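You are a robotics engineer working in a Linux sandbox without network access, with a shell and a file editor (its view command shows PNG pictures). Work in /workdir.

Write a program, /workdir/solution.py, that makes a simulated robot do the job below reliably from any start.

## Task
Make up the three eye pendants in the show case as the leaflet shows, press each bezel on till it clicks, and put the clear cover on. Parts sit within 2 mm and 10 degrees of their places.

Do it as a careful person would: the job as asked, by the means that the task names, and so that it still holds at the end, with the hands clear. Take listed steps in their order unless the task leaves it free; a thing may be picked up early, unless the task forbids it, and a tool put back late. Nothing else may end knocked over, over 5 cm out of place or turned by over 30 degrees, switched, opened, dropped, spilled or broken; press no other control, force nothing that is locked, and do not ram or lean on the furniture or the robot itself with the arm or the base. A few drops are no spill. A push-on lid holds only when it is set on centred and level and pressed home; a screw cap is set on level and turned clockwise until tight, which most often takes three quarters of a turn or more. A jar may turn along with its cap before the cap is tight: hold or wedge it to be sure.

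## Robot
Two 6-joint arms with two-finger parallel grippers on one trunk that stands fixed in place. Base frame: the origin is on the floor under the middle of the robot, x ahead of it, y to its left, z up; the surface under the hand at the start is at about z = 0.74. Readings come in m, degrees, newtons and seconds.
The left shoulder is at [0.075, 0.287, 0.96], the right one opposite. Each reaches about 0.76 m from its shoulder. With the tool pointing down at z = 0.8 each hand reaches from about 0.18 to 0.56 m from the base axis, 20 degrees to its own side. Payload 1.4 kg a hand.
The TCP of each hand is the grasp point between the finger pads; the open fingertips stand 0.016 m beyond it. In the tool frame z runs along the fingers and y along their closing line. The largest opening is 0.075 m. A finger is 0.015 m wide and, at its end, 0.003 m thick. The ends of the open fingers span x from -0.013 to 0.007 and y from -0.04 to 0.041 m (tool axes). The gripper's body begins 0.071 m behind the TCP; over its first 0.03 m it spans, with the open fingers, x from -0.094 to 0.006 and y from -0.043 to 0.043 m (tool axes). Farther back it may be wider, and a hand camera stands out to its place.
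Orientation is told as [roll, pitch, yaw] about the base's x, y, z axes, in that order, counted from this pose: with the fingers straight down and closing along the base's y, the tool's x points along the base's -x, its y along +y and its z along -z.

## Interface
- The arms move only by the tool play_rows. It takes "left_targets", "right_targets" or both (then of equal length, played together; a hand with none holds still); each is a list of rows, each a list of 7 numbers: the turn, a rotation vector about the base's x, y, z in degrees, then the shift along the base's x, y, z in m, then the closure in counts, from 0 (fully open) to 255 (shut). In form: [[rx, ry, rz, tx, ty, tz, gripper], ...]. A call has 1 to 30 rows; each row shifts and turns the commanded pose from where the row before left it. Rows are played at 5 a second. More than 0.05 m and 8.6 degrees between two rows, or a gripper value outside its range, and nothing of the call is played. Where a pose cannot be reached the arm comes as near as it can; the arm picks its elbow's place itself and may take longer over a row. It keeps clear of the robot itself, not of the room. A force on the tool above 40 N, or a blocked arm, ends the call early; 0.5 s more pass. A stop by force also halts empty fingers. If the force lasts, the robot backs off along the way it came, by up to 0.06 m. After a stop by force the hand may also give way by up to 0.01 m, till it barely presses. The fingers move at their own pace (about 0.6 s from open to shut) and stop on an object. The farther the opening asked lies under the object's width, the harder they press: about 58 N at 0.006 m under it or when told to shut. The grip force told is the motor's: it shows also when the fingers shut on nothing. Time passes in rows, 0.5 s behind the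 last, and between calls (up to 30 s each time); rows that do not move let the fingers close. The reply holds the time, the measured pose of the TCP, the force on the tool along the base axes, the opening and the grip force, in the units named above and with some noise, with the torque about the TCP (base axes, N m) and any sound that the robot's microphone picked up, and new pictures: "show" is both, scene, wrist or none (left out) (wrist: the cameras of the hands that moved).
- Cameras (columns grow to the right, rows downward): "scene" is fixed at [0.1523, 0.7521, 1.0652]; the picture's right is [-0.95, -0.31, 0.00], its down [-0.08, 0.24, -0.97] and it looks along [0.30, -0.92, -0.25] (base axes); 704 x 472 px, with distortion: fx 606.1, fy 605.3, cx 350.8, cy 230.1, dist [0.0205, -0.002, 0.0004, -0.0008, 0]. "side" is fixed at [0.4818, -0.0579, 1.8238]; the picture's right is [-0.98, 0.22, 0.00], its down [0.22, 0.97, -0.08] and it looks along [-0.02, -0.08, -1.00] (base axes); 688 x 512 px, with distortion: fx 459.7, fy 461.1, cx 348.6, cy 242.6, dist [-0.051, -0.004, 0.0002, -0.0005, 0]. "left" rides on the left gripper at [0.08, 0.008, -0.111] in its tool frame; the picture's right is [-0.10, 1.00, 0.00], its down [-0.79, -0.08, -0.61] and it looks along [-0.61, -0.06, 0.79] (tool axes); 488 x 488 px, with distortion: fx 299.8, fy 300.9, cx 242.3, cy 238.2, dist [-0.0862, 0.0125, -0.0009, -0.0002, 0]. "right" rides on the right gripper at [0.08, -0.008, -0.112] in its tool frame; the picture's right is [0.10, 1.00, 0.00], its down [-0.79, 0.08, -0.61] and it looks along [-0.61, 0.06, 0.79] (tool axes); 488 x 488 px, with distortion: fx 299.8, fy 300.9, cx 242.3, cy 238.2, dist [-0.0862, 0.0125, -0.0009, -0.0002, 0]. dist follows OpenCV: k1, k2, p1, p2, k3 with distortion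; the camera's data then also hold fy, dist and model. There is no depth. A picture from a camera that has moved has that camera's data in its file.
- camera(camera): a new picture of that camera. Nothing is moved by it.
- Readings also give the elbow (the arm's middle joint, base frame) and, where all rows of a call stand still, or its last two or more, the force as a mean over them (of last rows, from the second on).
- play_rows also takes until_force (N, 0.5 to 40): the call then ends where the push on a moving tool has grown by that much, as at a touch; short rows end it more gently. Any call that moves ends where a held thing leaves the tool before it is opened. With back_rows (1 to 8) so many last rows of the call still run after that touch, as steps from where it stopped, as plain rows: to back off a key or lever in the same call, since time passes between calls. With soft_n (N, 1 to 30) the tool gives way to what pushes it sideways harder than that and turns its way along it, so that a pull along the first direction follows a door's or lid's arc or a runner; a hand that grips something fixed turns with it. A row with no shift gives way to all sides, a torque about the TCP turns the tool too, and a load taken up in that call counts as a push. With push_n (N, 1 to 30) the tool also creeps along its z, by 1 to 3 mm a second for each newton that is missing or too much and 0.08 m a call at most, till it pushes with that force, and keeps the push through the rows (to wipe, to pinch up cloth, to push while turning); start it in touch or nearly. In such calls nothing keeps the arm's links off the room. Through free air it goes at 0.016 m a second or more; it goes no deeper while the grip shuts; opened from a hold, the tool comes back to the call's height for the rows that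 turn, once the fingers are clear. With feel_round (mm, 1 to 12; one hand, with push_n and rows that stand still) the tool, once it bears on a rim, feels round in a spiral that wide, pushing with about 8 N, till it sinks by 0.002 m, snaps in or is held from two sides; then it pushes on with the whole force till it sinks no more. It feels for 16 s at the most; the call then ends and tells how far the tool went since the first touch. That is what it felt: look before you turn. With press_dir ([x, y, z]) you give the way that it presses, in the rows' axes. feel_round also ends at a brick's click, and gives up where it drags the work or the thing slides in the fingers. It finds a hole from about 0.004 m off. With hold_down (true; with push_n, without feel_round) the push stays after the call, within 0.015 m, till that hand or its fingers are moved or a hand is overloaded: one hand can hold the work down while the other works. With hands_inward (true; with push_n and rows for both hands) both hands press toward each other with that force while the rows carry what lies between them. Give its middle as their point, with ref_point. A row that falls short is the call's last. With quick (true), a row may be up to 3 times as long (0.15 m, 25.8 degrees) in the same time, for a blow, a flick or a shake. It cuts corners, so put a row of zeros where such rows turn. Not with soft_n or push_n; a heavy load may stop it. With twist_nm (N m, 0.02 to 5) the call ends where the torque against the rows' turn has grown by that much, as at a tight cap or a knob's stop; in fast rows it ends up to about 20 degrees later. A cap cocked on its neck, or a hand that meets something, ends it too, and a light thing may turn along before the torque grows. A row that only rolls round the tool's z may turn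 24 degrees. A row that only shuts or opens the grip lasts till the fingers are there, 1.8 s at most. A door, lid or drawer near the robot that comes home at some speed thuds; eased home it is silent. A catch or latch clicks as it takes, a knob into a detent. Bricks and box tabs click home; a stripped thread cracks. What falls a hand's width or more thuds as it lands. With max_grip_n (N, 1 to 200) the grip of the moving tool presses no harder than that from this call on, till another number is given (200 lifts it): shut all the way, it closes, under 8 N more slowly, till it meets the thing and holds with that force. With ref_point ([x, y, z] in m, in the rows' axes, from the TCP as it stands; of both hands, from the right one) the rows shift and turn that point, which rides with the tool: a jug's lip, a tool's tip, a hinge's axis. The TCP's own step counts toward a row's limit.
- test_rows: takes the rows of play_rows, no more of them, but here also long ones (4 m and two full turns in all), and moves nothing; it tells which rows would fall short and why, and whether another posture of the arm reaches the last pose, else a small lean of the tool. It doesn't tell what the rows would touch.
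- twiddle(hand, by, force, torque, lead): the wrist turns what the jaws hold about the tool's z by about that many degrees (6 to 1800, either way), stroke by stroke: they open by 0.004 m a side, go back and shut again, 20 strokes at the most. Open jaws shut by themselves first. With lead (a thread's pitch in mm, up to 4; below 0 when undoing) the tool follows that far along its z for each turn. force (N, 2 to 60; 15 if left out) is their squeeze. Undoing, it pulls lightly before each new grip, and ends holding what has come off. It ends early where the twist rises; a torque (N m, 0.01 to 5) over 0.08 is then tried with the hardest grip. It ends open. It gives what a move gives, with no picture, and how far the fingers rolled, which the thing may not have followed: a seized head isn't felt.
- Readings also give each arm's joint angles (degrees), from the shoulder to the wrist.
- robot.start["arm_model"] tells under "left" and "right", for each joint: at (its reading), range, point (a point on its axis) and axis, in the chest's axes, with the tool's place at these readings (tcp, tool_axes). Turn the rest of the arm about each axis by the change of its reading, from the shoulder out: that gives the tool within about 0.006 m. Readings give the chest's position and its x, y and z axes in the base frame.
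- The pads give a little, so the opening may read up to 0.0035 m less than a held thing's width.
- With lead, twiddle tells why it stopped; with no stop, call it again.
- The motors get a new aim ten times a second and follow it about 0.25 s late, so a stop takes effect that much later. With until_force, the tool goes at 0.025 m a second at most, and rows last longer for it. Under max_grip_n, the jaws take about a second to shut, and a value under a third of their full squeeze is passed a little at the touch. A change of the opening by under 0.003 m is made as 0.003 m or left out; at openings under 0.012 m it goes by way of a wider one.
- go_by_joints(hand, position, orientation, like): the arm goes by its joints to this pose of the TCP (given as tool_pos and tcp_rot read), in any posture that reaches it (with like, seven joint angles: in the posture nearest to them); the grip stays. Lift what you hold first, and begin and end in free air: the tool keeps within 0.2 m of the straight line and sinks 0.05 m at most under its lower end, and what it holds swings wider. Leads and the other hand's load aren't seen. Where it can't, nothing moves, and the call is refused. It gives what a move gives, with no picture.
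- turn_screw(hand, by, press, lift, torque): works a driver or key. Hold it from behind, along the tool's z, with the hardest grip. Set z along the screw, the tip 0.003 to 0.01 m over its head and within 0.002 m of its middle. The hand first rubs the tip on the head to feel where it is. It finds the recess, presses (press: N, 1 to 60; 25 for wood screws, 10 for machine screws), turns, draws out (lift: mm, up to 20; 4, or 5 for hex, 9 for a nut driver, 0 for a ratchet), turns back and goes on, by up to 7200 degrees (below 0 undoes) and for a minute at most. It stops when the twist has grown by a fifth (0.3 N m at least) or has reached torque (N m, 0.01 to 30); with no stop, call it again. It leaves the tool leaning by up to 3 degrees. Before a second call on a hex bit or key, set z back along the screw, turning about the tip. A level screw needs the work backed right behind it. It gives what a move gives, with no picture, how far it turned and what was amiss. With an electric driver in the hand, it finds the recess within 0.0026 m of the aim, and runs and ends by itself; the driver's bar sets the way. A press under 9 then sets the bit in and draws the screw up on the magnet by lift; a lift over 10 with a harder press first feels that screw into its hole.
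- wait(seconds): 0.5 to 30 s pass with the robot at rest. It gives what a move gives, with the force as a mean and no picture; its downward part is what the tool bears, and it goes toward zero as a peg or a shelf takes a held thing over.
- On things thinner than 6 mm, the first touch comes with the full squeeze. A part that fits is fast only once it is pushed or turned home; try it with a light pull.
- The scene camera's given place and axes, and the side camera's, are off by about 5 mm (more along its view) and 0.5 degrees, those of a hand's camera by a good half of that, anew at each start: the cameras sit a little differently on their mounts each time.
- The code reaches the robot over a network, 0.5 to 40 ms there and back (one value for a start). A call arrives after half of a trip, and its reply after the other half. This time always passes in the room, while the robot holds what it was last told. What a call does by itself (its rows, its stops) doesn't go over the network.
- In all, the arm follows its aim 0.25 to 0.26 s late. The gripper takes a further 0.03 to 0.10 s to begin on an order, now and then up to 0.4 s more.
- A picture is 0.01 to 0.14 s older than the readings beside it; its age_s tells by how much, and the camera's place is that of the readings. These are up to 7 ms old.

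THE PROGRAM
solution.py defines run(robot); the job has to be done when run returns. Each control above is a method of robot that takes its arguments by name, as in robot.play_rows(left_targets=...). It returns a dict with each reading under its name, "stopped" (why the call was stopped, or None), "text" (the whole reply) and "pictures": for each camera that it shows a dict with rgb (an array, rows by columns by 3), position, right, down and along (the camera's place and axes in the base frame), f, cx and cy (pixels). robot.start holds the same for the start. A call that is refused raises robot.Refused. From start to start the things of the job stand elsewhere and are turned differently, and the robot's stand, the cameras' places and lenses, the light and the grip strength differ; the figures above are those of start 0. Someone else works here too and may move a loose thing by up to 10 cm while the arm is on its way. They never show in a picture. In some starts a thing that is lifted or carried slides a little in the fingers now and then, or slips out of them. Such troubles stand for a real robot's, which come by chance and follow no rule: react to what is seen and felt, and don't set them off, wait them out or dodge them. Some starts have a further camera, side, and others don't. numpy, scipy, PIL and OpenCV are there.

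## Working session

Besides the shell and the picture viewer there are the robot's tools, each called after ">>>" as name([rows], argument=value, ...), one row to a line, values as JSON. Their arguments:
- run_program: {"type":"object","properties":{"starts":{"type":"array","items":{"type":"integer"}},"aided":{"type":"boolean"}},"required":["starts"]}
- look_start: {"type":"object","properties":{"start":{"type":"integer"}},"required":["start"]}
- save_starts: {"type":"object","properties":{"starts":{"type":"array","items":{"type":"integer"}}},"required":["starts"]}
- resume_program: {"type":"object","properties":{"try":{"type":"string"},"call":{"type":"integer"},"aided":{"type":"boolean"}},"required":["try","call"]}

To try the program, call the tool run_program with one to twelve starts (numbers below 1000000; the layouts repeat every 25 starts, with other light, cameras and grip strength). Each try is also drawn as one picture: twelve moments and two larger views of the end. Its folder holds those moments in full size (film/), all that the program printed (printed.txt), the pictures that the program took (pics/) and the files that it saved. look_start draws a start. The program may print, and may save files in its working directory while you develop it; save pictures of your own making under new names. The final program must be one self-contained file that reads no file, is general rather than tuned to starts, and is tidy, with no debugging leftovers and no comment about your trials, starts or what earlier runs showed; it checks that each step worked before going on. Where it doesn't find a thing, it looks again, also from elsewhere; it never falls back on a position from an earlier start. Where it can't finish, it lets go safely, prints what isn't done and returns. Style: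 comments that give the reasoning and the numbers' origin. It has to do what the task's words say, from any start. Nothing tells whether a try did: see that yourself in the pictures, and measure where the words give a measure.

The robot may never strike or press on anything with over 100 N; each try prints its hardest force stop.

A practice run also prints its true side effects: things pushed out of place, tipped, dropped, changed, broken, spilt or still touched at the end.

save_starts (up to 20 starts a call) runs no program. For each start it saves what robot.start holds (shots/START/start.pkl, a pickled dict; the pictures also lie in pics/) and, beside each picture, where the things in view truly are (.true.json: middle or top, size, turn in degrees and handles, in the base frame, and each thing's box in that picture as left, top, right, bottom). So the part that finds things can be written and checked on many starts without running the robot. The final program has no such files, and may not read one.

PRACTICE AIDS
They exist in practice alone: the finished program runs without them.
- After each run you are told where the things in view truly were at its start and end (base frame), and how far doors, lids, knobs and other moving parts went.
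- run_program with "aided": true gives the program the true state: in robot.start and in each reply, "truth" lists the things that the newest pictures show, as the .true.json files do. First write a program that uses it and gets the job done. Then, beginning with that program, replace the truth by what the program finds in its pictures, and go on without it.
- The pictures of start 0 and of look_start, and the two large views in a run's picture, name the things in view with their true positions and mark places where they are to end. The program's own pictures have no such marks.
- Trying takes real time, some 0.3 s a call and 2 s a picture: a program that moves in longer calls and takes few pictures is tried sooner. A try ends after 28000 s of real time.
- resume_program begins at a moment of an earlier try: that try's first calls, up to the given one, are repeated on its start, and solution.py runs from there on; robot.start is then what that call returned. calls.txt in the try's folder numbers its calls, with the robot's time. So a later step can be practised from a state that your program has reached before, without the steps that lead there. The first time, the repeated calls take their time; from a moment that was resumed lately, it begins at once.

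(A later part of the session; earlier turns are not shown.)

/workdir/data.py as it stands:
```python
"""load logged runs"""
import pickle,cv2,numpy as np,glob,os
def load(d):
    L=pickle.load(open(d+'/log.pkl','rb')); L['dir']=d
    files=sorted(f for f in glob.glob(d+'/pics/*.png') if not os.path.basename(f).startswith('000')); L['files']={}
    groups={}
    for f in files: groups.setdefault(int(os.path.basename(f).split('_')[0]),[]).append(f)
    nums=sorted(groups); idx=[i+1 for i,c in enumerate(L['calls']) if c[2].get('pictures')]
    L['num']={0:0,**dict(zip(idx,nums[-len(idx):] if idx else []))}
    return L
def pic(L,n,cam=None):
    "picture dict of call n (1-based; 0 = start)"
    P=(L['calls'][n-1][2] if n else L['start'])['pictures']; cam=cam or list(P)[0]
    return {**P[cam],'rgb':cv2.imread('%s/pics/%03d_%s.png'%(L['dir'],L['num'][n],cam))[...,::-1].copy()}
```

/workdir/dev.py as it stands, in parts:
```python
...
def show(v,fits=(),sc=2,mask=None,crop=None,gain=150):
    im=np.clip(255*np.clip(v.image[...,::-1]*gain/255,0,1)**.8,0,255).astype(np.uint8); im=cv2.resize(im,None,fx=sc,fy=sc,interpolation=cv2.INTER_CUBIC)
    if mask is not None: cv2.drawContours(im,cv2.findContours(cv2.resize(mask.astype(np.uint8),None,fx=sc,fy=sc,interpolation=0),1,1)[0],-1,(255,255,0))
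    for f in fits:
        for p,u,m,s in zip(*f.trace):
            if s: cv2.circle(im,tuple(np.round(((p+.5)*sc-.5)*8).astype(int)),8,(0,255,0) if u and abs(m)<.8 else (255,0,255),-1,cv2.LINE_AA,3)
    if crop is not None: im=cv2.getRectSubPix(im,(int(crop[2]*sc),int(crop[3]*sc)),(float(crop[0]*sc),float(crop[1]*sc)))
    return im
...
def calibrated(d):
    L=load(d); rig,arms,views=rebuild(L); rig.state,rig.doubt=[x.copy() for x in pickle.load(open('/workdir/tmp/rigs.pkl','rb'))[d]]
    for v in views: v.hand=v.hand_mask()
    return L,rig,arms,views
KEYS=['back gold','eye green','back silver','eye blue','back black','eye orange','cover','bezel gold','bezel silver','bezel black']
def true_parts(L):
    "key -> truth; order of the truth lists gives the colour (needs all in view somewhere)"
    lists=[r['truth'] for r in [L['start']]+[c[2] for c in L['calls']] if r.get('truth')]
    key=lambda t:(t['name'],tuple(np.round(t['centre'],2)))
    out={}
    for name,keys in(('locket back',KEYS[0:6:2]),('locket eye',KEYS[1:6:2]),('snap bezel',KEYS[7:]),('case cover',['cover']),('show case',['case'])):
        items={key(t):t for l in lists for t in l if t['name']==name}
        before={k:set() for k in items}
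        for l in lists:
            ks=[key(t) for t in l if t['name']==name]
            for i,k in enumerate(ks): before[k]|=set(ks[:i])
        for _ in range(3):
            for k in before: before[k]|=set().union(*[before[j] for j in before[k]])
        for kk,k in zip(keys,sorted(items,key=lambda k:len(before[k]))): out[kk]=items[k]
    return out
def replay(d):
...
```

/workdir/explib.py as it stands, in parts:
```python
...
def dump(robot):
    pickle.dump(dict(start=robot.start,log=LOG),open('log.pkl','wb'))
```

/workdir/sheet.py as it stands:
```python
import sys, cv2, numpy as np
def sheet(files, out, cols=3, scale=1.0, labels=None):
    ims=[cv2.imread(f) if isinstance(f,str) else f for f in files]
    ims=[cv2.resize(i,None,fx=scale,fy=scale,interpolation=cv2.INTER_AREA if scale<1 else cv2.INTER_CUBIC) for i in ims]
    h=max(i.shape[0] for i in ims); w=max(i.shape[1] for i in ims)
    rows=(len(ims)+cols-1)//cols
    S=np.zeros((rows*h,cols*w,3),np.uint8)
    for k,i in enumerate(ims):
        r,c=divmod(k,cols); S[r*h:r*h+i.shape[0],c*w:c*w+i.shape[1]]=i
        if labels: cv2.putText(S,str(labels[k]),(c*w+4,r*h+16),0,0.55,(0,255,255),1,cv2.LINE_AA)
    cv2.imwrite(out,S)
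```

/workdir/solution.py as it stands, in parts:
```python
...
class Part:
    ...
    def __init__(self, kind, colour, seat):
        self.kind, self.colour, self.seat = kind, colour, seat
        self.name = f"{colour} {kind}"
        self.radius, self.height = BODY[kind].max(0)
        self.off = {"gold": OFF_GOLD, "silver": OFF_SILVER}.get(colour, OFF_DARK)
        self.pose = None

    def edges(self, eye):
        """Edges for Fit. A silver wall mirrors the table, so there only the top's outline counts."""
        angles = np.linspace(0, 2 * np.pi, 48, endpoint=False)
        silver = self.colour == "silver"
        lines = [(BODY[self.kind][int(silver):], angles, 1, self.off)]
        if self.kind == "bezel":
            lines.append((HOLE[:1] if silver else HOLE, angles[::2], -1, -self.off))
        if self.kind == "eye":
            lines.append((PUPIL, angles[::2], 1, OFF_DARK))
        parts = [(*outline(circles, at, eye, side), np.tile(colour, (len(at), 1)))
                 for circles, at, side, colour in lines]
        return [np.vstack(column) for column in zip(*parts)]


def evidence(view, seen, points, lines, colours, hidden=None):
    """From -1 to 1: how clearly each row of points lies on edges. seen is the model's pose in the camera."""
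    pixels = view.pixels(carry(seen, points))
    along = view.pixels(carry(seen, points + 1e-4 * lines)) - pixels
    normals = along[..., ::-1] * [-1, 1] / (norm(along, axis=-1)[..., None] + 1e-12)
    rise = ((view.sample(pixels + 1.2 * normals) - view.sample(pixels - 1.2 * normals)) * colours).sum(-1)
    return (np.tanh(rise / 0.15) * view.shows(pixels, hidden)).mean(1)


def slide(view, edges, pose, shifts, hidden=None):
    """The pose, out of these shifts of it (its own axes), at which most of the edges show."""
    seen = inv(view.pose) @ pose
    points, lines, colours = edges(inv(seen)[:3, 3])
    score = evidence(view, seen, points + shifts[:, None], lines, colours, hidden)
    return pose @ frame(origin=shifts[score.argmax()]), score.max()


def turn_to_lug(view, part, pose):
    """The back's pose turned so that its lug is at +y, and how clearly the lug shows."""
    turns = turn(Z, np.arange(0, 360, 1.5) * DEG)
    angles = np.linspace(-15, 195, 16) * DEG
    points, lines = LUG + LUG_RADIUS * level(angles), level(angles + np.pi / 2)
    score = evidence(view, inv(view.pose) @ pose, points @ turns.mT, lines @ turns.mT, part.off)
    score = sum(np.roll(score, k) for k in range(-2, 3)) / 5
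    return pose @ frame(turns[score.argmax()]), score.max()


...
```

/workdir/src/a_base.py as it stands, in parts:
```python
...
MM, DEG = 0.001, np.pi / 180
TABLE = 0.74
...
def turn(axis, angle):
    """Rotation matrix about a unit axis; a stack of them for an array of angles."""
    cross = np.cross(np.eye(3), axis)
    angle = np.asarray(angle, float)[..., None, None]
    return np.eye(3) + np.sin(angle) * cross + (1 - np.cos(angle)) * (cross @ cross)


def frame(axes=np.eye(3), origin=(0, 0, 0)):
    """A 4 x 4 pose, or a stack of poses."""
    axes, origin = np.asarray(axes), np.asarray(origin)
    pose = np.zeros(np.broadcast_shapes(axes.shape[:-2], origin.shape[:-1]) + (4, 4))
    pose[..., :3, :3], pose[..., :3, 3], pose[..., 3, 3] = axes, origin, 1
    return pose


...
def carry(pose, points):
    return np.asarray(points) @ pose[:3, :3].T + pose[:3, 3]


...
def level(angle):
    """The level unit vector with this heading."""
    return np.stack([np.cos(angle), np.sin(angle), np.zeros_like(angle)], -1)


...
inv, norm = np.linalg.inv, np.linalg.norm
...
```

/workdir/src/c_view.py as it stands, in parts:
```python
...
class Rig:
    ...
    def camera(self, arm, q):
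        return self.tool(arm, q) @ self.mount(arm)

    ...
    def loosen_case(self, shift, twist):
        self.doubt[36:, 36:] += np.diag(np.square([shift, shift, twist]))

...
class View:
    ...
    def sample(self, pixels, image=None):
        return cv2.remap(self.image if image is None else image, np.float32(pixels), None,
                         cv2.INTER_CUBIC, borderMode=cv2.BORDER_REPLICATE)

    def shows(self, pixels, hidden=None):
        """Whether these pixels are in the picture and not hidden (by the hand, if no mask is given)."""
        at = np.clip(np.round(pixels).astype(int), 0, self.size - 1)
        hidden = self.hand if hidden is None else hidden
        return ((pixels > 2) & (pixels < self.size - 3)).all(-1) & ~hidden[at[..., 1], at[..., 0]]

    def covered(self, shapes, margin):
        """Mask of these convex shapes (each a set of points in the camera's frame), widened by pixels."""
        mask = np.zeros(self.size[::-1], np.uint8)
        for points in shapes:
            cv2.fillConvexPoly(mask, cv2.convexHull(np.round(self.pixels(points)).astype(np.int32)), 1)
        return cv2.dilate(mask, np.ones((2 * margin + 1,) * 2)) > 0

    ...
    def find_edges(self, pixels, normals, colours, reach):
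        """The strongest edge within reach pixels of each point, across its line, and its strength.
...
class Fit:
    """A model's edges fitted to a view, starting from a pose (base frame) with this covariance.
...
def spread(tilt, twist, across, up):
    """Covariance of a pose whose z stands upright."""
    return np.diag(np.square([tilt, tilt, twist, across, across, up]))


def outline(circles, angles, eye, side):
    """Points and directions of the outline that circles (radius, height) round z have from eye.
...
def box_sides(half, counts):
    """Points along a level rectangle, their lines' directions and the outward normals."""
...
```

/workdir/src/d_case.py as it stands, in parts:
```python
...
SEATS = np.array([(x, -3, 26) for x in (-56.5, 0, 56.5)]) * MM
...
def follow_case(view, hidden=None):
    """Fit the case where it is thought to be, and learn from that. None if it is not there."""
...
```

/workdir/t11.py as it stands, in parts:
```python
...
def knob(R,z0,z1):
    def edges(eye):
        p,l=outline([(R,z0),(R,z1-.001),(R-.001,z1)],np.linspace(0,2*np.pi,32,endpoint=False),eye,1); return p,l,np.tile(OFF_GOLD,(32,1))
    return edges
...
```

View /workdir/tmp/s.png

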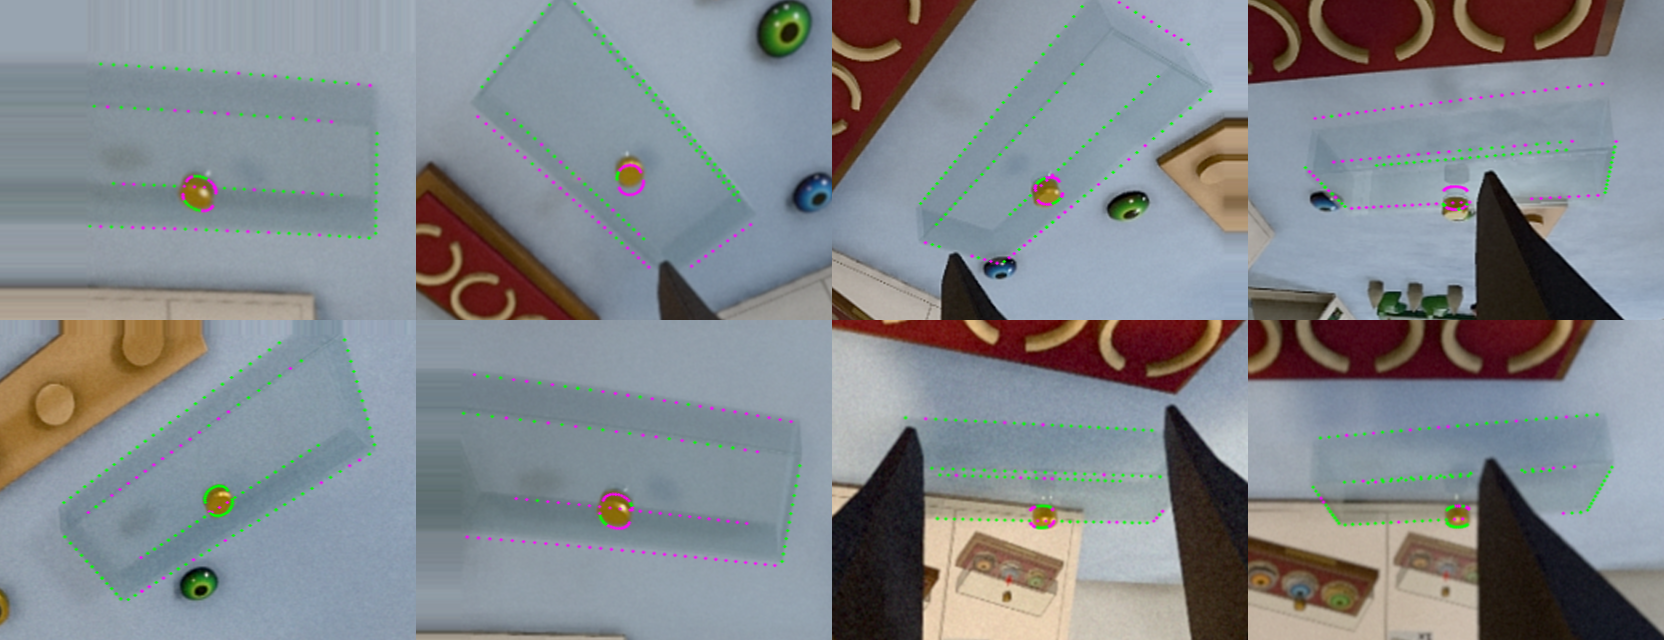

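```bash
cd /workdir
cat > src/e_parts.py <<'E'
# ---------------------------------------------------------------- the parts

# Profiles as circles (radius, height), measured in close pictures. The cover's is that of its knob.
DOME = [(17.5 * np.sin(a), 17.5 * np.cos(a) - 5.5) for a in np.linspace(59, 0, 10) * DEG]
BODY = {"back": np.array([(19.5, 0), (19.5, 4.7), (17.5, 7.3), (16.5, 8.5)]) * MM,
        "eye": np.array([(15, 0), *DOME]) * MM,
        "bezel": np.array([(20.5, 0), (20.5, 7.9), (19.5, 9.4)]) * MM,
        "cover": np.array([(7.2, 42.5), (7.2, 51), (6.2, 52)]) * MM}
PUPIL = np.array([(5.5, 11.2)]) * MM
HOLE = np.array([(14.1, 9.2), (18.6, 0)]) * MM
LUG, LUG_RADIUS = np.array([0, 24, 2.5]) * MM, 4.4 * MM
COVER_HALF, COVER_TOP = np.array([91, 37]) * MM, 34 * MM
# Weights of red, green and blue for something that rises from a thing of this kind to the table.
OFF_DARK, OFF_GOLD, OFF_SILVER, OFF_CLEAR = np.array(
    [(0.33, 0.33, 0.33), (-0.4, 0, 0.5), (-1.6, 0, 1.1), (1.5, 0.5, 0)])


class Part:
    """A back, an eye, a bezel or the cover.

    Its frame is in the middle of its underside; a back's lug is at +y, the cover is long along x.
    """

    def __init__(self, kind, colour, seat):
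        self.kind, self.colour, self.seat = kind, colour, seat
        self.name = "cover" if kind == "cover" else f"{colour} {kind}"
        self.radius, self.height = BODY[kind].max(0)
        self.off = {"gold": OFF_GOLD, "silver": OFF_SILVER}.get(colour, OFF_DARK)
        self.pose = None

    def round_edges(self, eye):
        """Edges for Fit. A silver wall mirrors the table, so there only the top's outline counts."""
        angles = np.linspace(0, 2 * np.pi, 48, endpoint=False)
        silver = self.colour == "silver"
        lines = [(BODY[self.kind][int(silver):], angles, 1, self.off)]
        if self.kind == "bezel":
            lines.append((HOLE[:1] if silver else HOLE, angles[::2], -1, -self.off))
        if self.kind == "eye":
            lines.append((PUPIL, angles[::2], 1, OFF_DARK))
        parts = [(*outline(circles, at, eye, side), np.tile(colour, (len(at), 1)))
                 for circles, at, side, colour in lines]
        return [np.vstack(column) for column in zip(*parts)]

    def edges(self, eye):
        edges = self.round_edges(eye)
        if self.kind == "cover":
            edges = [np.vstack(pair) for pair in zip(edges, cover_edges(eye))]
        return edges


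def cover_edges(eye):
    """Each sheet of the cover darkens the table a little: its outline, and where its long walls end."""
    points, lines, out = box_sides(COVER_HALF, (30, 12))
    facing = (((eye - points) * out).sum(1) > 0)[:, None]
    inner = np.abs(points[:, 0]) < COVER_HALF[0] - 0.02
    ends = points + np.where(facing, COVER_TOP * Z, -2 * MM * out)
    return (np.vstack([points + ~facing * COVER_TOP * Z, ends[inner]]), np.vstack([lines, lines[inner]]),
            np.outer(np.repeat([1, -1], [len(points), inner.sum()]), OFF_CLEAR))


def evidence(view, seen, points, lines, colours, hidden=None):
    """From -1 to 1: how clearly each row of points lies on edges. seen is the model's pose in the camera."""
    pixels = view.pixels(carry(seen, points))
    along = view.pixels(carry(seen, points + 1e-4 * lines)) - pixels
    normals = along[..., ::-1] * [-1, 1] / (norm(along, axis=-1)[..., None] + 1e-12)
    rise = ((view.sample(pixels + 1.2 * normals) - view.sample(pixels - 1.2 * normals)) * colours).sum(-1)
    return (np.tanh(rise / 0.15) * view.shows(pixels, hidden)).mean(1)


def slide(view, edges, pose, shifts, hidden=None):
    """The pose, out of these shifts of it (its own axes), at which most of the edges show."""
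    seen = inv(view.pose) @ pose
    points, lines, colours = edges(inv(seen)[:3, 3])
    score = evidence(view, seen, points + shifts[:, None], lines, colours, hidden)
    return pose @ frame(origin=shifts[score.argmax()]), score.max()


def turn_to_lug(view, part, pose):
    """The back's pose turned so that its lug is at +y, and how clearly the lug shows."""
    turns = turn(Z, np.arange(0, 360, 1.5) * DEG)
    angles = np.linspace(-15, 195, 16) * DEG
    points, lines = LUG + LUG_RADIUS * level(angles), level(angles + np.pi / 2)
    score = evidence(view, inv(view.pose) @ pose, points @ turns.mT, lines @ turns.mT, part.off)
    score = sum(np.roll(score, k) for k in range(-2, 3)) / 5
    return pose @ frame(turns[score.argmax()]), score.max()


def turn_to_walls(view, pose, angles):
    """The cover's pose turned by that one of the angles at which its walls show best, and how clearly."""
    poses = pose @ frame(turn(Z, angles))
    scores = []
    for seen in inv(view.pose) @ poses:
        points, lines, colours = cover_edges(inv(seen)[:3, 3])
        scores.append(evidence(view, seen, points[None], lines, colours)[0])
    return poses[np.argmax(scores)], max(scores)


def square(half, step):
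    steps = np.arange(-round(half / step), round(half / step) + 1) * step
    return np.array([(x, y, 0) for x in steps for y in steps])


def coloured(view):
    """For each colour, where the picture has it. The limits lie round the parts' measured colours."""
    red, green, blue = np.moveaxis(np.maximum(cv2.GaussianBlur(view.image, None, 0.6), 0.004), -1, 0)
    # Silver is grey, and less blue than the table round it.
    blueness = np.log(blue / red)
    around = cv2.medianBlur(np.uint8(np.clip(blueness + 0.5, 0, 1)[::4, ::4] * 255), 41) / 255 - 0.5
    paler = cv2.resize(around, blueness.shape[::-1]) - blueness
    return {"gold": (green > 0.62 * red) & (green < 0.92 * red) & (blue < 0.42 * red) & (red > 0.2),
            "silver": (paler > 0.08) & (blueness > -0.25) & (red > 0.3),
            "black": np.maximum(red, blue) < 0.25,
            "green": (green > 1.25 * red) & (green > 1.15 * blue) & (green > 0.1),
            "blue": (blue > 1.75 * red) & (blue > 0.2),
            "orange": (green > 0.35 * red) & (green < 0.8 * red) & (blue < 0.32 * red) & (red > 0.3)}
E
cat > t12.py <<'E'
from dev import *
import time
PARTS=[Part(*(k.split()+['gold'])[:2],0) for k in KEYS]
BANDS={'back':((0,9),(13,18),(25,30)),'bezel':((0,8),(15,19),(25,30)),'eye':((0,3),(7,12),(20,25)),'cover':((0,3),(3,6),(12,17))}
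def band(lo,hi,step=2):
    r=norm(np.indices((31,31))-15,axis=0)*step; k=((r>=lo)&(r<=hi)).astype(np.float32); return k/k.sum()
def cands(v,part,maps,cache):
    h=part.height-3*MM; step=2*MM; corner=v.pose[:2,3]-.4
    key=round(h/.01)
    if key not in cache:
        grid=np.stack([*np.indices((400,400))*step+corner[:,None,None],np.full((400,400),TABLE+h)],-1); px=v.pixels(carry(inv(v.pose),grid)); cache[key]=px,v.shows(px)
    px,shown=cache[key]
    m=cv2.remap(maps[part.colour].astype(np.float32),np.float32(px),None,cv2.INTER_LINEAR)*shown
    mid,ring,out=[cv2.filter2D(m,-1,band(*b)) for b in BANDS[part.kind]]
    s=ring-out-(.5*(1-mid) if part.kind in('back','cover') else .5*mid)
    for _ in range(3):
        i,j=np.unravel_index(s.argmax(),s.shape)
        if s[i,j]<.25: break
        yield np.r_[corner+np.array([i,j])*step,TABLE],s[i,j],mid[i,j],ring[i,j],out[i,j]
        s[max(i-10,0):i+11,max(j-10,0):j+11]=0
R=[];t0=time.time()
for d in sorted(glob.glob('runs/012_*')):
    L,rig,arms,V=calibrated(d); T=true_parts(L)
    for v in V:
        maps=coloured(v); cache={}
        for key,part in zip(KEYS,PARTS):
            for p,s,*b in cands(v,part,maps,cache):
                pose,ev=slide(v,part.round_edges,frame(origin=p),square(6*MM,MM)); f=Fit(v,part.round_edges,pose,spread(1*DEG,1e-3,3*MM,2*MM),(2,1.5,1.5))
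                near=min(T,key=lambda k:norm((T[k]['centre']-f.pose[:3,3])[:2])); dist=norm((T[near]['centre']-f.pose[:3,3])[:2])
                ok=norm((T[key]['centre']-f.pose[:3,3])[:2])<.03
                w=turn_to_walls(v,f.pose,np.arange(0,180,2)*DEG)[1] if key=='cover' else 0
                ray=f.pose[:3,3]-v.pose[:3,3]
                R.append(dict(d=d,n=v.n,key=key,ok=ok,near=near if dist<.1 else '-',dist=dist,s=s,b=b,ev=ev,share=f.share,count=f.count,w=w,p=f.pose[:3,3],rng=norm(ray),ang=np.arccos(-ray[2]/norm(ray))/DEG,px=v.pixels(f.seen[:3,3])))
print(time.time()-t0); pickle.dump(R,open('tmp/det.pkl','wb'))
for k in KEYS:
    for ok in(True,False):
        r=[x for x in R if x['key']==k and x['ok']==ok]
        if r: print('%-13s'%k,int(ok),'%3d'%len(r),*[(n,np.percentile([x[n] for x in r],[5,50,95]).round(2).tolist()) for n in('s','ev','share')+('w',)*(k=='cover')])
E
python t12.py
```

```text
76.69530153274536
back gold     1  57 ('s', [0.52, 0.98, 1.0]) ('ev', [0.53, 0.88, 0.94]) ('share', [0.65, 0.98, 1.0])
back gold     0 174 ('s', [0.3, 0.47, 0.72]) ('ev', [0.09, 0.28, 0.88]) ('share', [0.1, 0.25, 0.69])
eye green     1  60 ('s', [0.34, 0.7, 1.0]) ('ev', [0.39, 0.97, 1.0]) ('share', [0.43, 0.88, 1.0])
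eye green     0 102 ('s', [0.27, 0.41, 0.78]) ('ev', [0.12, 0.38, 0.57]) ('share', [0.25, 0.43, 0.68])
back silver   1  38 ('s', [0.53, 0.95, 1.0]) ('ev', [0.22, 0.52, 0.84]) ('share', [0.41, 0.72, 0.96])
back silver   0 299 ('s', [0.28, 0.52, 0.72]) ('ev', [0.07, 0.28, 0.72]) ('share', [0.12, 0.25, 0.77])
eye blue      1  44 ('s', [0.35, 0.72, 0.97]) ('ev', [0.33, 0.94, 1.0]) ('share', [0.35, 0.86, 1.0])
eye blue      0 118 ('s', [0.26, 0.33, 0.7]) ('ev', [0.11, 0.34, 0.6]) ('share', [0.25, 0.41, 0.68])
back black    1  59 ('s', [0.53, 0.98, 1.0]) ('ev', [0.54, 0.96, 1.0]) ('share', [0.6, 0.98, 1.0])
back black    0 193 ('s', [0.29, 0.51, 0.72]) ('ev', [0.11, 0.36, 0.99]) ('share', [0.12, 0.34, 0.6])
eye orange    1  52 ('s', [0.35, 0.53, 0.93]) ('ev', [0.3, 0.96, 0.99]) ('share', [0.37, 0.89, 1.0])
eye orange    0 445 ('s', [0.29, 0.4, 0.58]) ('ev', [0.15, 0.3, 0.5]) ('share', [0.18, 0.32, 0.53])
cover         1  49 ('s', [0.77, 0.95, 1.0]) ('ev', [0.68, 0.93, 0.96]) ('share', [0.88, 1.0, 1.0]) ('w', [0.19, 0.45, 0.67])
cover         0 463 ('s', [0.41, 0.7, 0.89]) ('ev', [0.09, 0.31, 0.65]) ('share', [0.12, 0.29, 0.66]) ('w', [0.05, 0.11, 0.26])
bezel gold    1  48 ('s', [0.6, 0.97, 1.0]) ('ev', [0.56, 0.88, 0.93]) ('share', [0.67, 0.91, 0.98])
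bezel gold    0 281 ('s', [0.26, 0.31, 0.46]) ('ev', [0.03, 0.15, 0.39]) ('share', [0.06, 0.18, 0.34])
bezel silver  1  54 ('s', [0.3, 0.78, 1.0]) ('ev', [0.34, 0.78, 0.97]) ('share', [0.59, 0.88, 1.0])
bezel silver  0 223 ('s', [0.25, 0.3, 0.47]) ('ev', [0.07, 0.2, 0.46]) ('share', [0.09, 0.24, 0.9])
bezel black   1  48 ('s', [0.28, 0.95, 1.0]) ('ev', [0.25, 0.86, 0.97]) ('share', [0.62, 0.9, 0.99])
bezel black   0 194 ('s', [0.26, 0.32, 0.49]) ('ev', [0.1, 0.32, 0.58]) ('share', [0.14, 0.35, 0.56])
```

```bash
cd /workdir && cat > t13.py <<'E'
from dev import *
R=pickle.load(open('tmp/det.pkl','rb'))
for x in R: x['sc']=x['s']*x['share']*(min(1,x['w']/.3) if x['key']=='cover' else 1)
D=sorted({x['d'] for x in R}); print([d[-2:] for d in D])
for k in KEYS:
    print('%-13s'%k,'true',[round(float(max([x['sc'] for x in R if x['d']==d and x['key']==k and x['ok']]+[0])),2) for d in D])
    F=sorted([x for x in R if x['key']==k and not x['ok']],key=lambda x:-x['sc'])[:5]
    print('      false',[(round(float(x['sc']),2),x['near'],int(x['dist']*1e3),int(x['ang'])) for x in F])
E
python t13.py
```

```text
['10', '13', '14', '19', '20', '22', '27', 't3', '32', '41']
back gold     true [0.99, 1.0, 0.98, 0.99, 0.63, 1.0, 0.99, 0.58, 1.0, 0.99]
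      false [(0.97, 'bezel gold', 6, 69), (0.42, 'bezel gold', 9, 62), (0.37, 'bezel gold', 7, 62), (0.34, 'bezel gold', 9, 27), (0.34, 'bezel gold', 6, 64)]
eye green     true [1.0, 0.85, 0.88, 0.81, 0.53, 0.79, 0.97, 0.94, 0.89, 0.69]
      false [(0.62, '-', 210, 60), (0.59, '-', 233, 59), (0.52, '-', 255, 56), (0.5, '-', 221, 57), (0.49, '-', 230, 57)]
back silver   true [0.85, 1.0, 0.9, 0.78, 0.84, 0.83, 0.92, 0.77, 0.94, 0.91]
      false [(0.73, 'bezel silver', 12, 44), (0.72, 'bezel silver', 3, 35), (0.68, 'bezel silver', 13, 43), (0.64, 'bezel silver', 13, 43), (0.63, 'bezel silver', 14, 23)]
eye blue      true [0.69, 0.96, 0.74, 0.44, 0.82, 0.97, 0.97, 0.95, 0.5, 0.73]
      false [(0.58, '-', 197, 48), (0.57, 'eye blue', 30, 41), (0.49, '-', 276, 55), (0.48, '-', 180, 65), (0.47, '-', 237, 51)]
back black    true [0.98, 0.99, 1.0, 0.85, 0.75, 0.51, 1.0, 1.0, 0.97, 0.99]
      false [(0.49, 'bezel black', 7, 51), (0.45, '-', 511, 50), (0.43, 'bezel black', 5, 47), (0.42, 'bezel black', 6, 20), (0.37, '-', 297, 40)]
eye orange    true [0.46, 0.62, 0.84, 0.93, 0.37, 0.95, 0.95, 0.81, 0.87, 0.93]
      false [(0.67, '-', 223, 52), (0.63, '-', 245, 49), (0.58, '-', 168, 54), (0.5, '-', 212, 55), (0.44, '-', 243, 49)]
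cover         true [0.99, 0.98, 0.99, 1.0, 1.0, 0.99, 0.94, 0.94, 0.99, 1.0]
      false [(0.5, '-', 131, 65), (0.49, '-', 159, 55), (0.49, '-', 181, 57), (0.45, '-', 186, 54), (0.45, '-', 154, 67)]
bezel gold    true [0.83, 0.95, 0.89, 0.94, 0.96, 0.92, 0.93, 0.83, 0.96, 0.89]
      false [(0.29, 'back gold', 13, 51), (0.22, '-', 549, 62), (0.22, '-', 320, 57), (0.21, 'back gold', 14, 29), (0.18, 'back gold', 8, 45)]
bezel silver  true [0.99, 1.0, 0.77, 0.97, 0.43, 0.76, 0.85, 0.73, 0.88, 0.98]
      false [(0.38, 'bezel gold', 9, 60), (0.36, 'bezel gold', 6, 50), (0.36, 'bezel gold', 12, 52), (0.34, 'bezel gold', 12, 39), (0.33, 'bezel gold', 7, 29)]
bezel black   true [0.72, 0.93, 0.92, 0.93, 0.94, 0.94, 0.9, 0.61, 0.94, 0.99]
      false [(0.37, '-', 507, 58), (0.35, 'eye green', 9, 20), (0.27, '-', 260, 37), (0.25, '-', 329, 35), (0.25, 'back black', 10, 33)]
```

```bash
cd /workdir
cat > t14.py <<'E'
from dev import *
S=[]
for d in sorted(glob.glob('runs/01[45]_*')):
    L,rig,V=replay(d); N={n:k for n,a,k in L['notes'] if k.get('stage')=='steep'}
    for v in V:
        if v.n not in N: continue
        colour,kind=N[v.n]['part'].split(); k=[c for c in KEYS if c.startswith(kind)].index(kind+' '+colour)
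        c=[t for t in v.truth if t['name']=='show case'][0]; Ci=inv(frame(turn(Z,c['yaw']*DEG),(*c['centre'][:2],TABLE)))
        name={'back':'locket back','eye':'locket eye','bezel':'snap bezel'}[kind]
        t=min((t for t in v.truth if t['name']==name),key=lambda t:norm(carry(Ci,t['centre'])-SEATS[k]))
        e=carry(Ci,np.array(t['centre'])-(4.5*MM*level(t['yaw']*DEG+np.pi/2) if kind=='back' else 0))-SEATS[k]
        occ=[[n for n in('locket back','locket eye','snap bezel') if any(u['name']==n and norm((carry(Ci,u['centre'])-SEATS[j])[:2])<.015 for u in v.truth)] for j in range(3)]
        import copy; w=copy.copy(v); w.rig=copy.copy(rig); w.rig.state=rig.state.copy()
        S.append(dict(d=d,v=w,kind=kind,colour=colour,k=k,e=e,tilt=t['tilt'],occ=occ))
pickle.dump(S,open('tmp/steep.pkl','wb'))
print(len(S),[(s['kind'][:2],s['colour'][:3]) for s in S if s['tilt']>2])
ims=[];lab=[]
sel=[s for s in S if s['tilt']>2][:12]
for kc in KEYS[:6]: sel+=[s for s in S if s['tilt']<=2 and s['kind']+' '+s['colour']==kc][:2]
for s in sel:
    v=s['v']; p=v.pixels(carry(inv(v.pose)@v.rig.case,SEATS[s['k']]+6*MM*Z)); ims.append(show(v,sc=2.5,crop=(*p,104,104))); lab.append('%s t%d'%((s['e']*1e3).round().astype(int),s['tilt']))
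sheet(ims,'tmp/s.png',6,1,lab)
E
python t14.py
```

```text
22 [('ba', 'gol'), ('ey', 'blu'), ('ey', 'blu'), ('ba', 'gol'), ('ba', 'bla'), ('ey', 'gre')]
```

View /workdir/tmp/s.png

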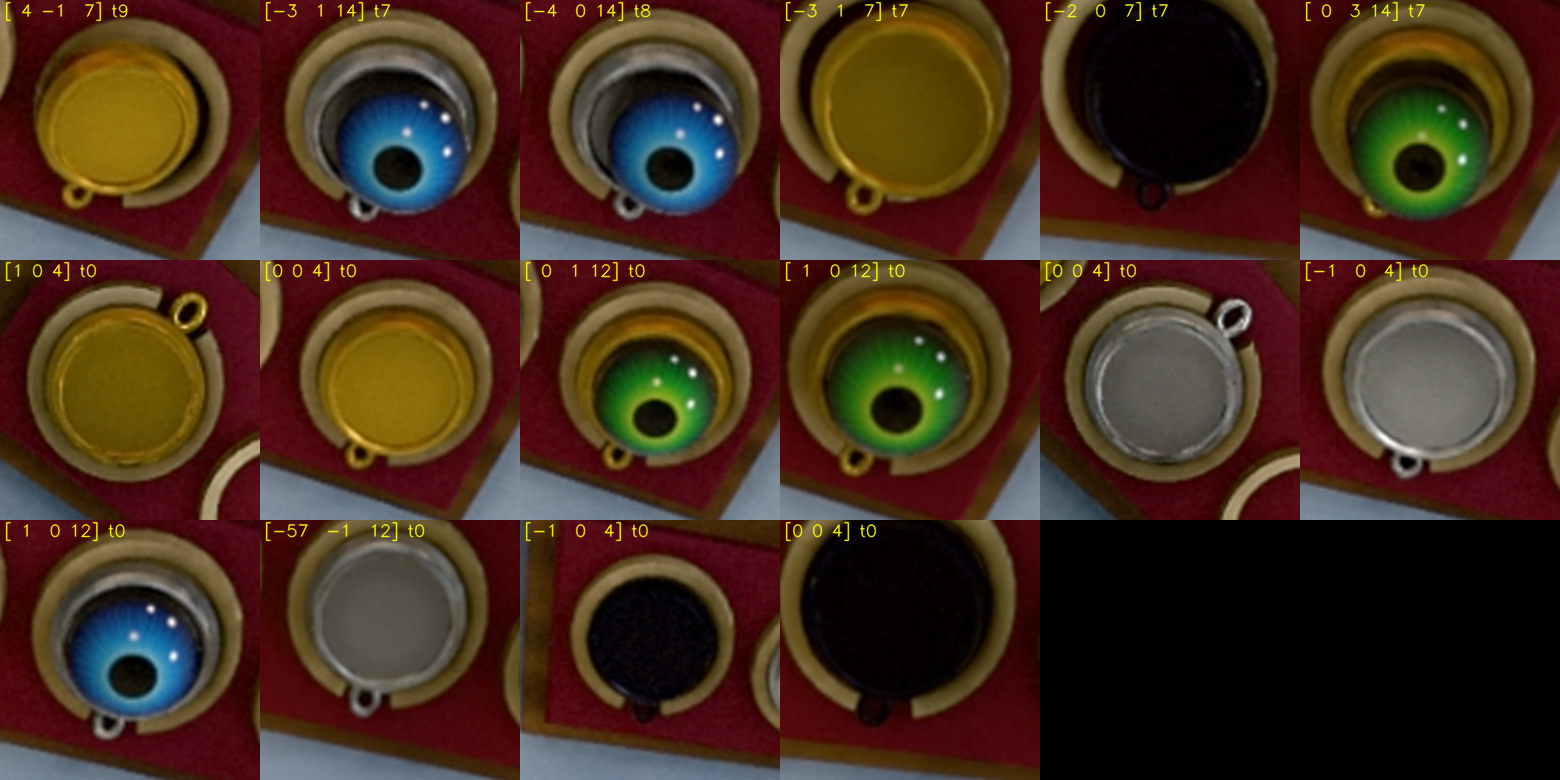

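```bash
cd /workdir && cat > t15.py <<'E'
from dev import *
S=pickle.load(open('tmp/steep.pkl','rb'))
ONTO={'gold':(-.3,-.3,2.),'silver':(.8,0,-1.2),'black':(.4,.4,.2)}
for s in S:
    v=s['v']; rig=v.rig
    shapes=[carry(inv(v.pose)@rig.case,SEATS[j]+np.vstack([level(np.linspace(0,6.3,20))*r+z*Z for r,z in((.0215,.004),(.0215,.009 if len(o)<3 else .015),(.008,.009 if len(o)<2 else .018))])) for j,o in enumerate(s['occ']) if o]
    hid=v.hand|v.covered(shapes,1); rig.loosen_case(MM,.3*DEG); f=follow_case(v,hid); C=f.pose
    part=Part(s['kind'],s['colour'],s['k']); z={'back':0,'eye':5.7*MM,'bezel':5.2*MM}[s['kind']]
    P=C@frame(origin=SEATS[s['k']]+z*Z); seen=inv(v.pose)@P; eye=inv(seen)[:3,3]; ang=np.arccos(eye[2]/norm(eye))/DEG
    if s['kind']=='back':
        A=np.linspace(120,420,40)*DEG; p,l=outline([(20.3*MM,4*MM),*BODY['back'][1:]],A,eye,1)
        px=v.pixels(carry(seen,p+1.5*MM*level(A))); n=v.pixels(carry(seen,p+2.5*MM*level(A)))-px; sc=norm(n,axis=1); n/=sc[:,None]
        hit,st=v.find_edges(px,n,np.tile(ONTO[s['colour']],(40,1)),4); ex=((hit-px)*n).sum(1)/sc+1.5; ex[st<.05]=np.nan
        print(s['colour'],(s['e']*1e3).round(),s['tilt'],'case %.2f'%f.share,int(ang),np.array([np.nanmedian(ex[i:i+5]) for i in range(0,40,5)]).round(1))
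    else:
        def pupil(eye): p,l=outline(PUPIL,np.linspace(0,6.28,24,endpoint=False),eye,1); return p,l,np.tile(OFF_DARK,(24,1))
        q,ev=slide(v,pupil,P,square(7*MM,.5*MM)); g=Fit(v,pupil,q,spread(1e-4,1e-4,2*MM,1e-5),(2,1.5))
        print(s['kind'],s['colour'],(s['e']*1e3).round(),s['tilt'],'case %.2f'%f.share,int(ang),'pupil %.2f'%ev,(inv(P)@g.pose)[:2,3]*1e3,'eye dir',eye[:2]/norm(eye))
E
python t15.py 2>&1 | grep -v Warn
```

```text
  print(s['colour'],(s['e']*1e3).round(),s['tilt'],'case %.2f'%f.share,int(ang),np.array([np.nanmedian(ex[i:i+5]) for i in range(0,40,5)]).round(1))
gold [1. 0. 4.] 0 case 0.89 17 [-0.1 -0.7  1.5  1.4  0.   1.1  1.7  1.7]
silver [-0.  0.  4.] 0 case 0.92 16 [-0.7  3.5 -1.1 -1.1 -1.1 -1.1 -0.2 -0.3]
gold [ 4. -1.  7.] 9 case 0.95 29 [ 0.8  1.3  2.2 -0.   0.4  1.1  2.   2.5]
gold [0. 0. 4.] 0 case 0.95 29 [ 0.4  0.9  0.2 -0.2 -0.   0.4  0.9  1.3]
silver [-1. -0.  4.] 0 case 0.93 29 [ 0.5  0.1 -0.4  nan  3.5  3.6 -0.7 -0.3]
black [-1. -0.  4.] 0 case 0.94 25 [ 0.2  0.2 -0.  -0.2 -0.3 -0.4 -0.2  0.1]
eye green [ 0.  1. 12.] 0 case 0.96 30 pupil 1.00 [-0.62  1.74] eye dir [ 0.18 -0.47]
eye blue [-3.  1. 14.] 7 case 0.92 30 pupil 1.00 [-2.33  2.73] eye dir [ 0.14 -0.49]
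eye blue [-4.  0. 14.] 8 case 0.90 30 pupil 1.00 [-4.23  2.78] eye dir [ 0.14 -0.48]
eye blue [ 1. -0. 12.] 0 case 0.94 29 pupil 1.00 [0.87 0.85] eye dir [ 0.14 -0.48]
gold [ 181. -138.  -22.] 0 case 0.89 15 [ 0.6 -0.1  0.5  0.4  0.9  3.4  4.3  3.4]
gold [-0.  0.  4.] 0 case 0.95 30 [ 0.3  1.1  0.9  0.3  0.  -0.   0.1  0.7]
gold [-3.  1.  7.] 7 case 0.92 24 [ nan  2.9  1.1  1.3  nan  nan  nan -0.2]
gold [1. 0. 4.] 0 case 0.91 24 [3.2 1.5 1.9 1.1 0.8 0.2 1.3 0.7]
silver [0. 0. 4.] 0 case 0.93 20 [ 1.2  0.5 -0.4  3.7  1.9  2.3 -1.  -0.3]
black [-2. -0.  7.] 7 case 0.85 20 [3.9 3.4 1.3 1.  0.9 0.6 0.1 0.9]
black [ 0. -0.  4.] 0 case 0.86 21 [ 0.4  1.   0.3  0.  -0.2  1.4 -0.4  0.1]
eye green [ 0.  3. 14.] 7 case 0.92 28 pupil 0.99 [-1.01  4.  ] eye dir [ 0.16 -0.45]
eye green [ 1. -0. 12.] 0 case 0.88 28 pupil 0.99 [0.2  0.34] eye dir [ 0.16 -0.45]
eye blue [-57.  -1.  12.] 0 case 0.89 22 pupil 0.26 [2.81 6.6 ] eye dir [ 0.1  -0.36]
bezel gold [ 0.  1. 11.] 0 case 0.94 27 pupil 0.99 [-0.3   1.96] eye dir [ 0.17 -0.44]
bezel gold [ 0.  1. 10.] 0 case 0.95 27 pupil 0.99 [-0.1   1.98] eye dir [ 0.14 -0.43]
```

```bash
cd /workdir && cat > t16.py <<'E'
from dev import *
S=pickle.load(open('tmp/steep.pkl','rb')); ims=[]; lab=[]
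for s in S:
    if s['kind']!='back' or norm(s['e'])>.02: continue
    v=s['v']; rig=v.rig
    shapes=[carry(inv(v.pose)@rig.case,SEATS[j]+np.vstack([level(np.linspace(0,6.3,20))*r+z*Z for r,z in((.0215,.004),(.0215,.009 if len(o)<3 else .015),(.008,.009 if len(o)<2 else .018))])) for j,o in enumerate(s['occ']) if o]
    hid=v.hand|v.covered(shapes,1); rig.loosen_case(MM,.3*DEG); f=follow_case(v,hid); C=f.pose
    g=np.stack([*(np.indices((280,280))-139.5)*.2*MM,np.full((280,280),7.5*MM)],-1)+SEATS[s['k']]
    im=v.sample(v.pixels(carry(inv(v.pose)@C,g))); im=np.clip(im/np.percentile(im[60:220,60:220],99.5),0,1)**.6
    im=(im[...,::-1]*255).astype(np.uint8).copy()
    for a in np.arange(0,360,30)*DEG:
        for r in(15.3,19.5): cv2.circle(im,(int(139.5+r*5*np.cos(a)),int(139.5+r*5*np.sin(a))),1,(255,255,0))
    ims.append(im); lab.append('%s t%d'%((s['e']*1e3).round(1),s['tilt']))
sheet(ims,'tmp/s.png',5,1.1,lab)
E
python t16.py
```

```text
(no output)
```

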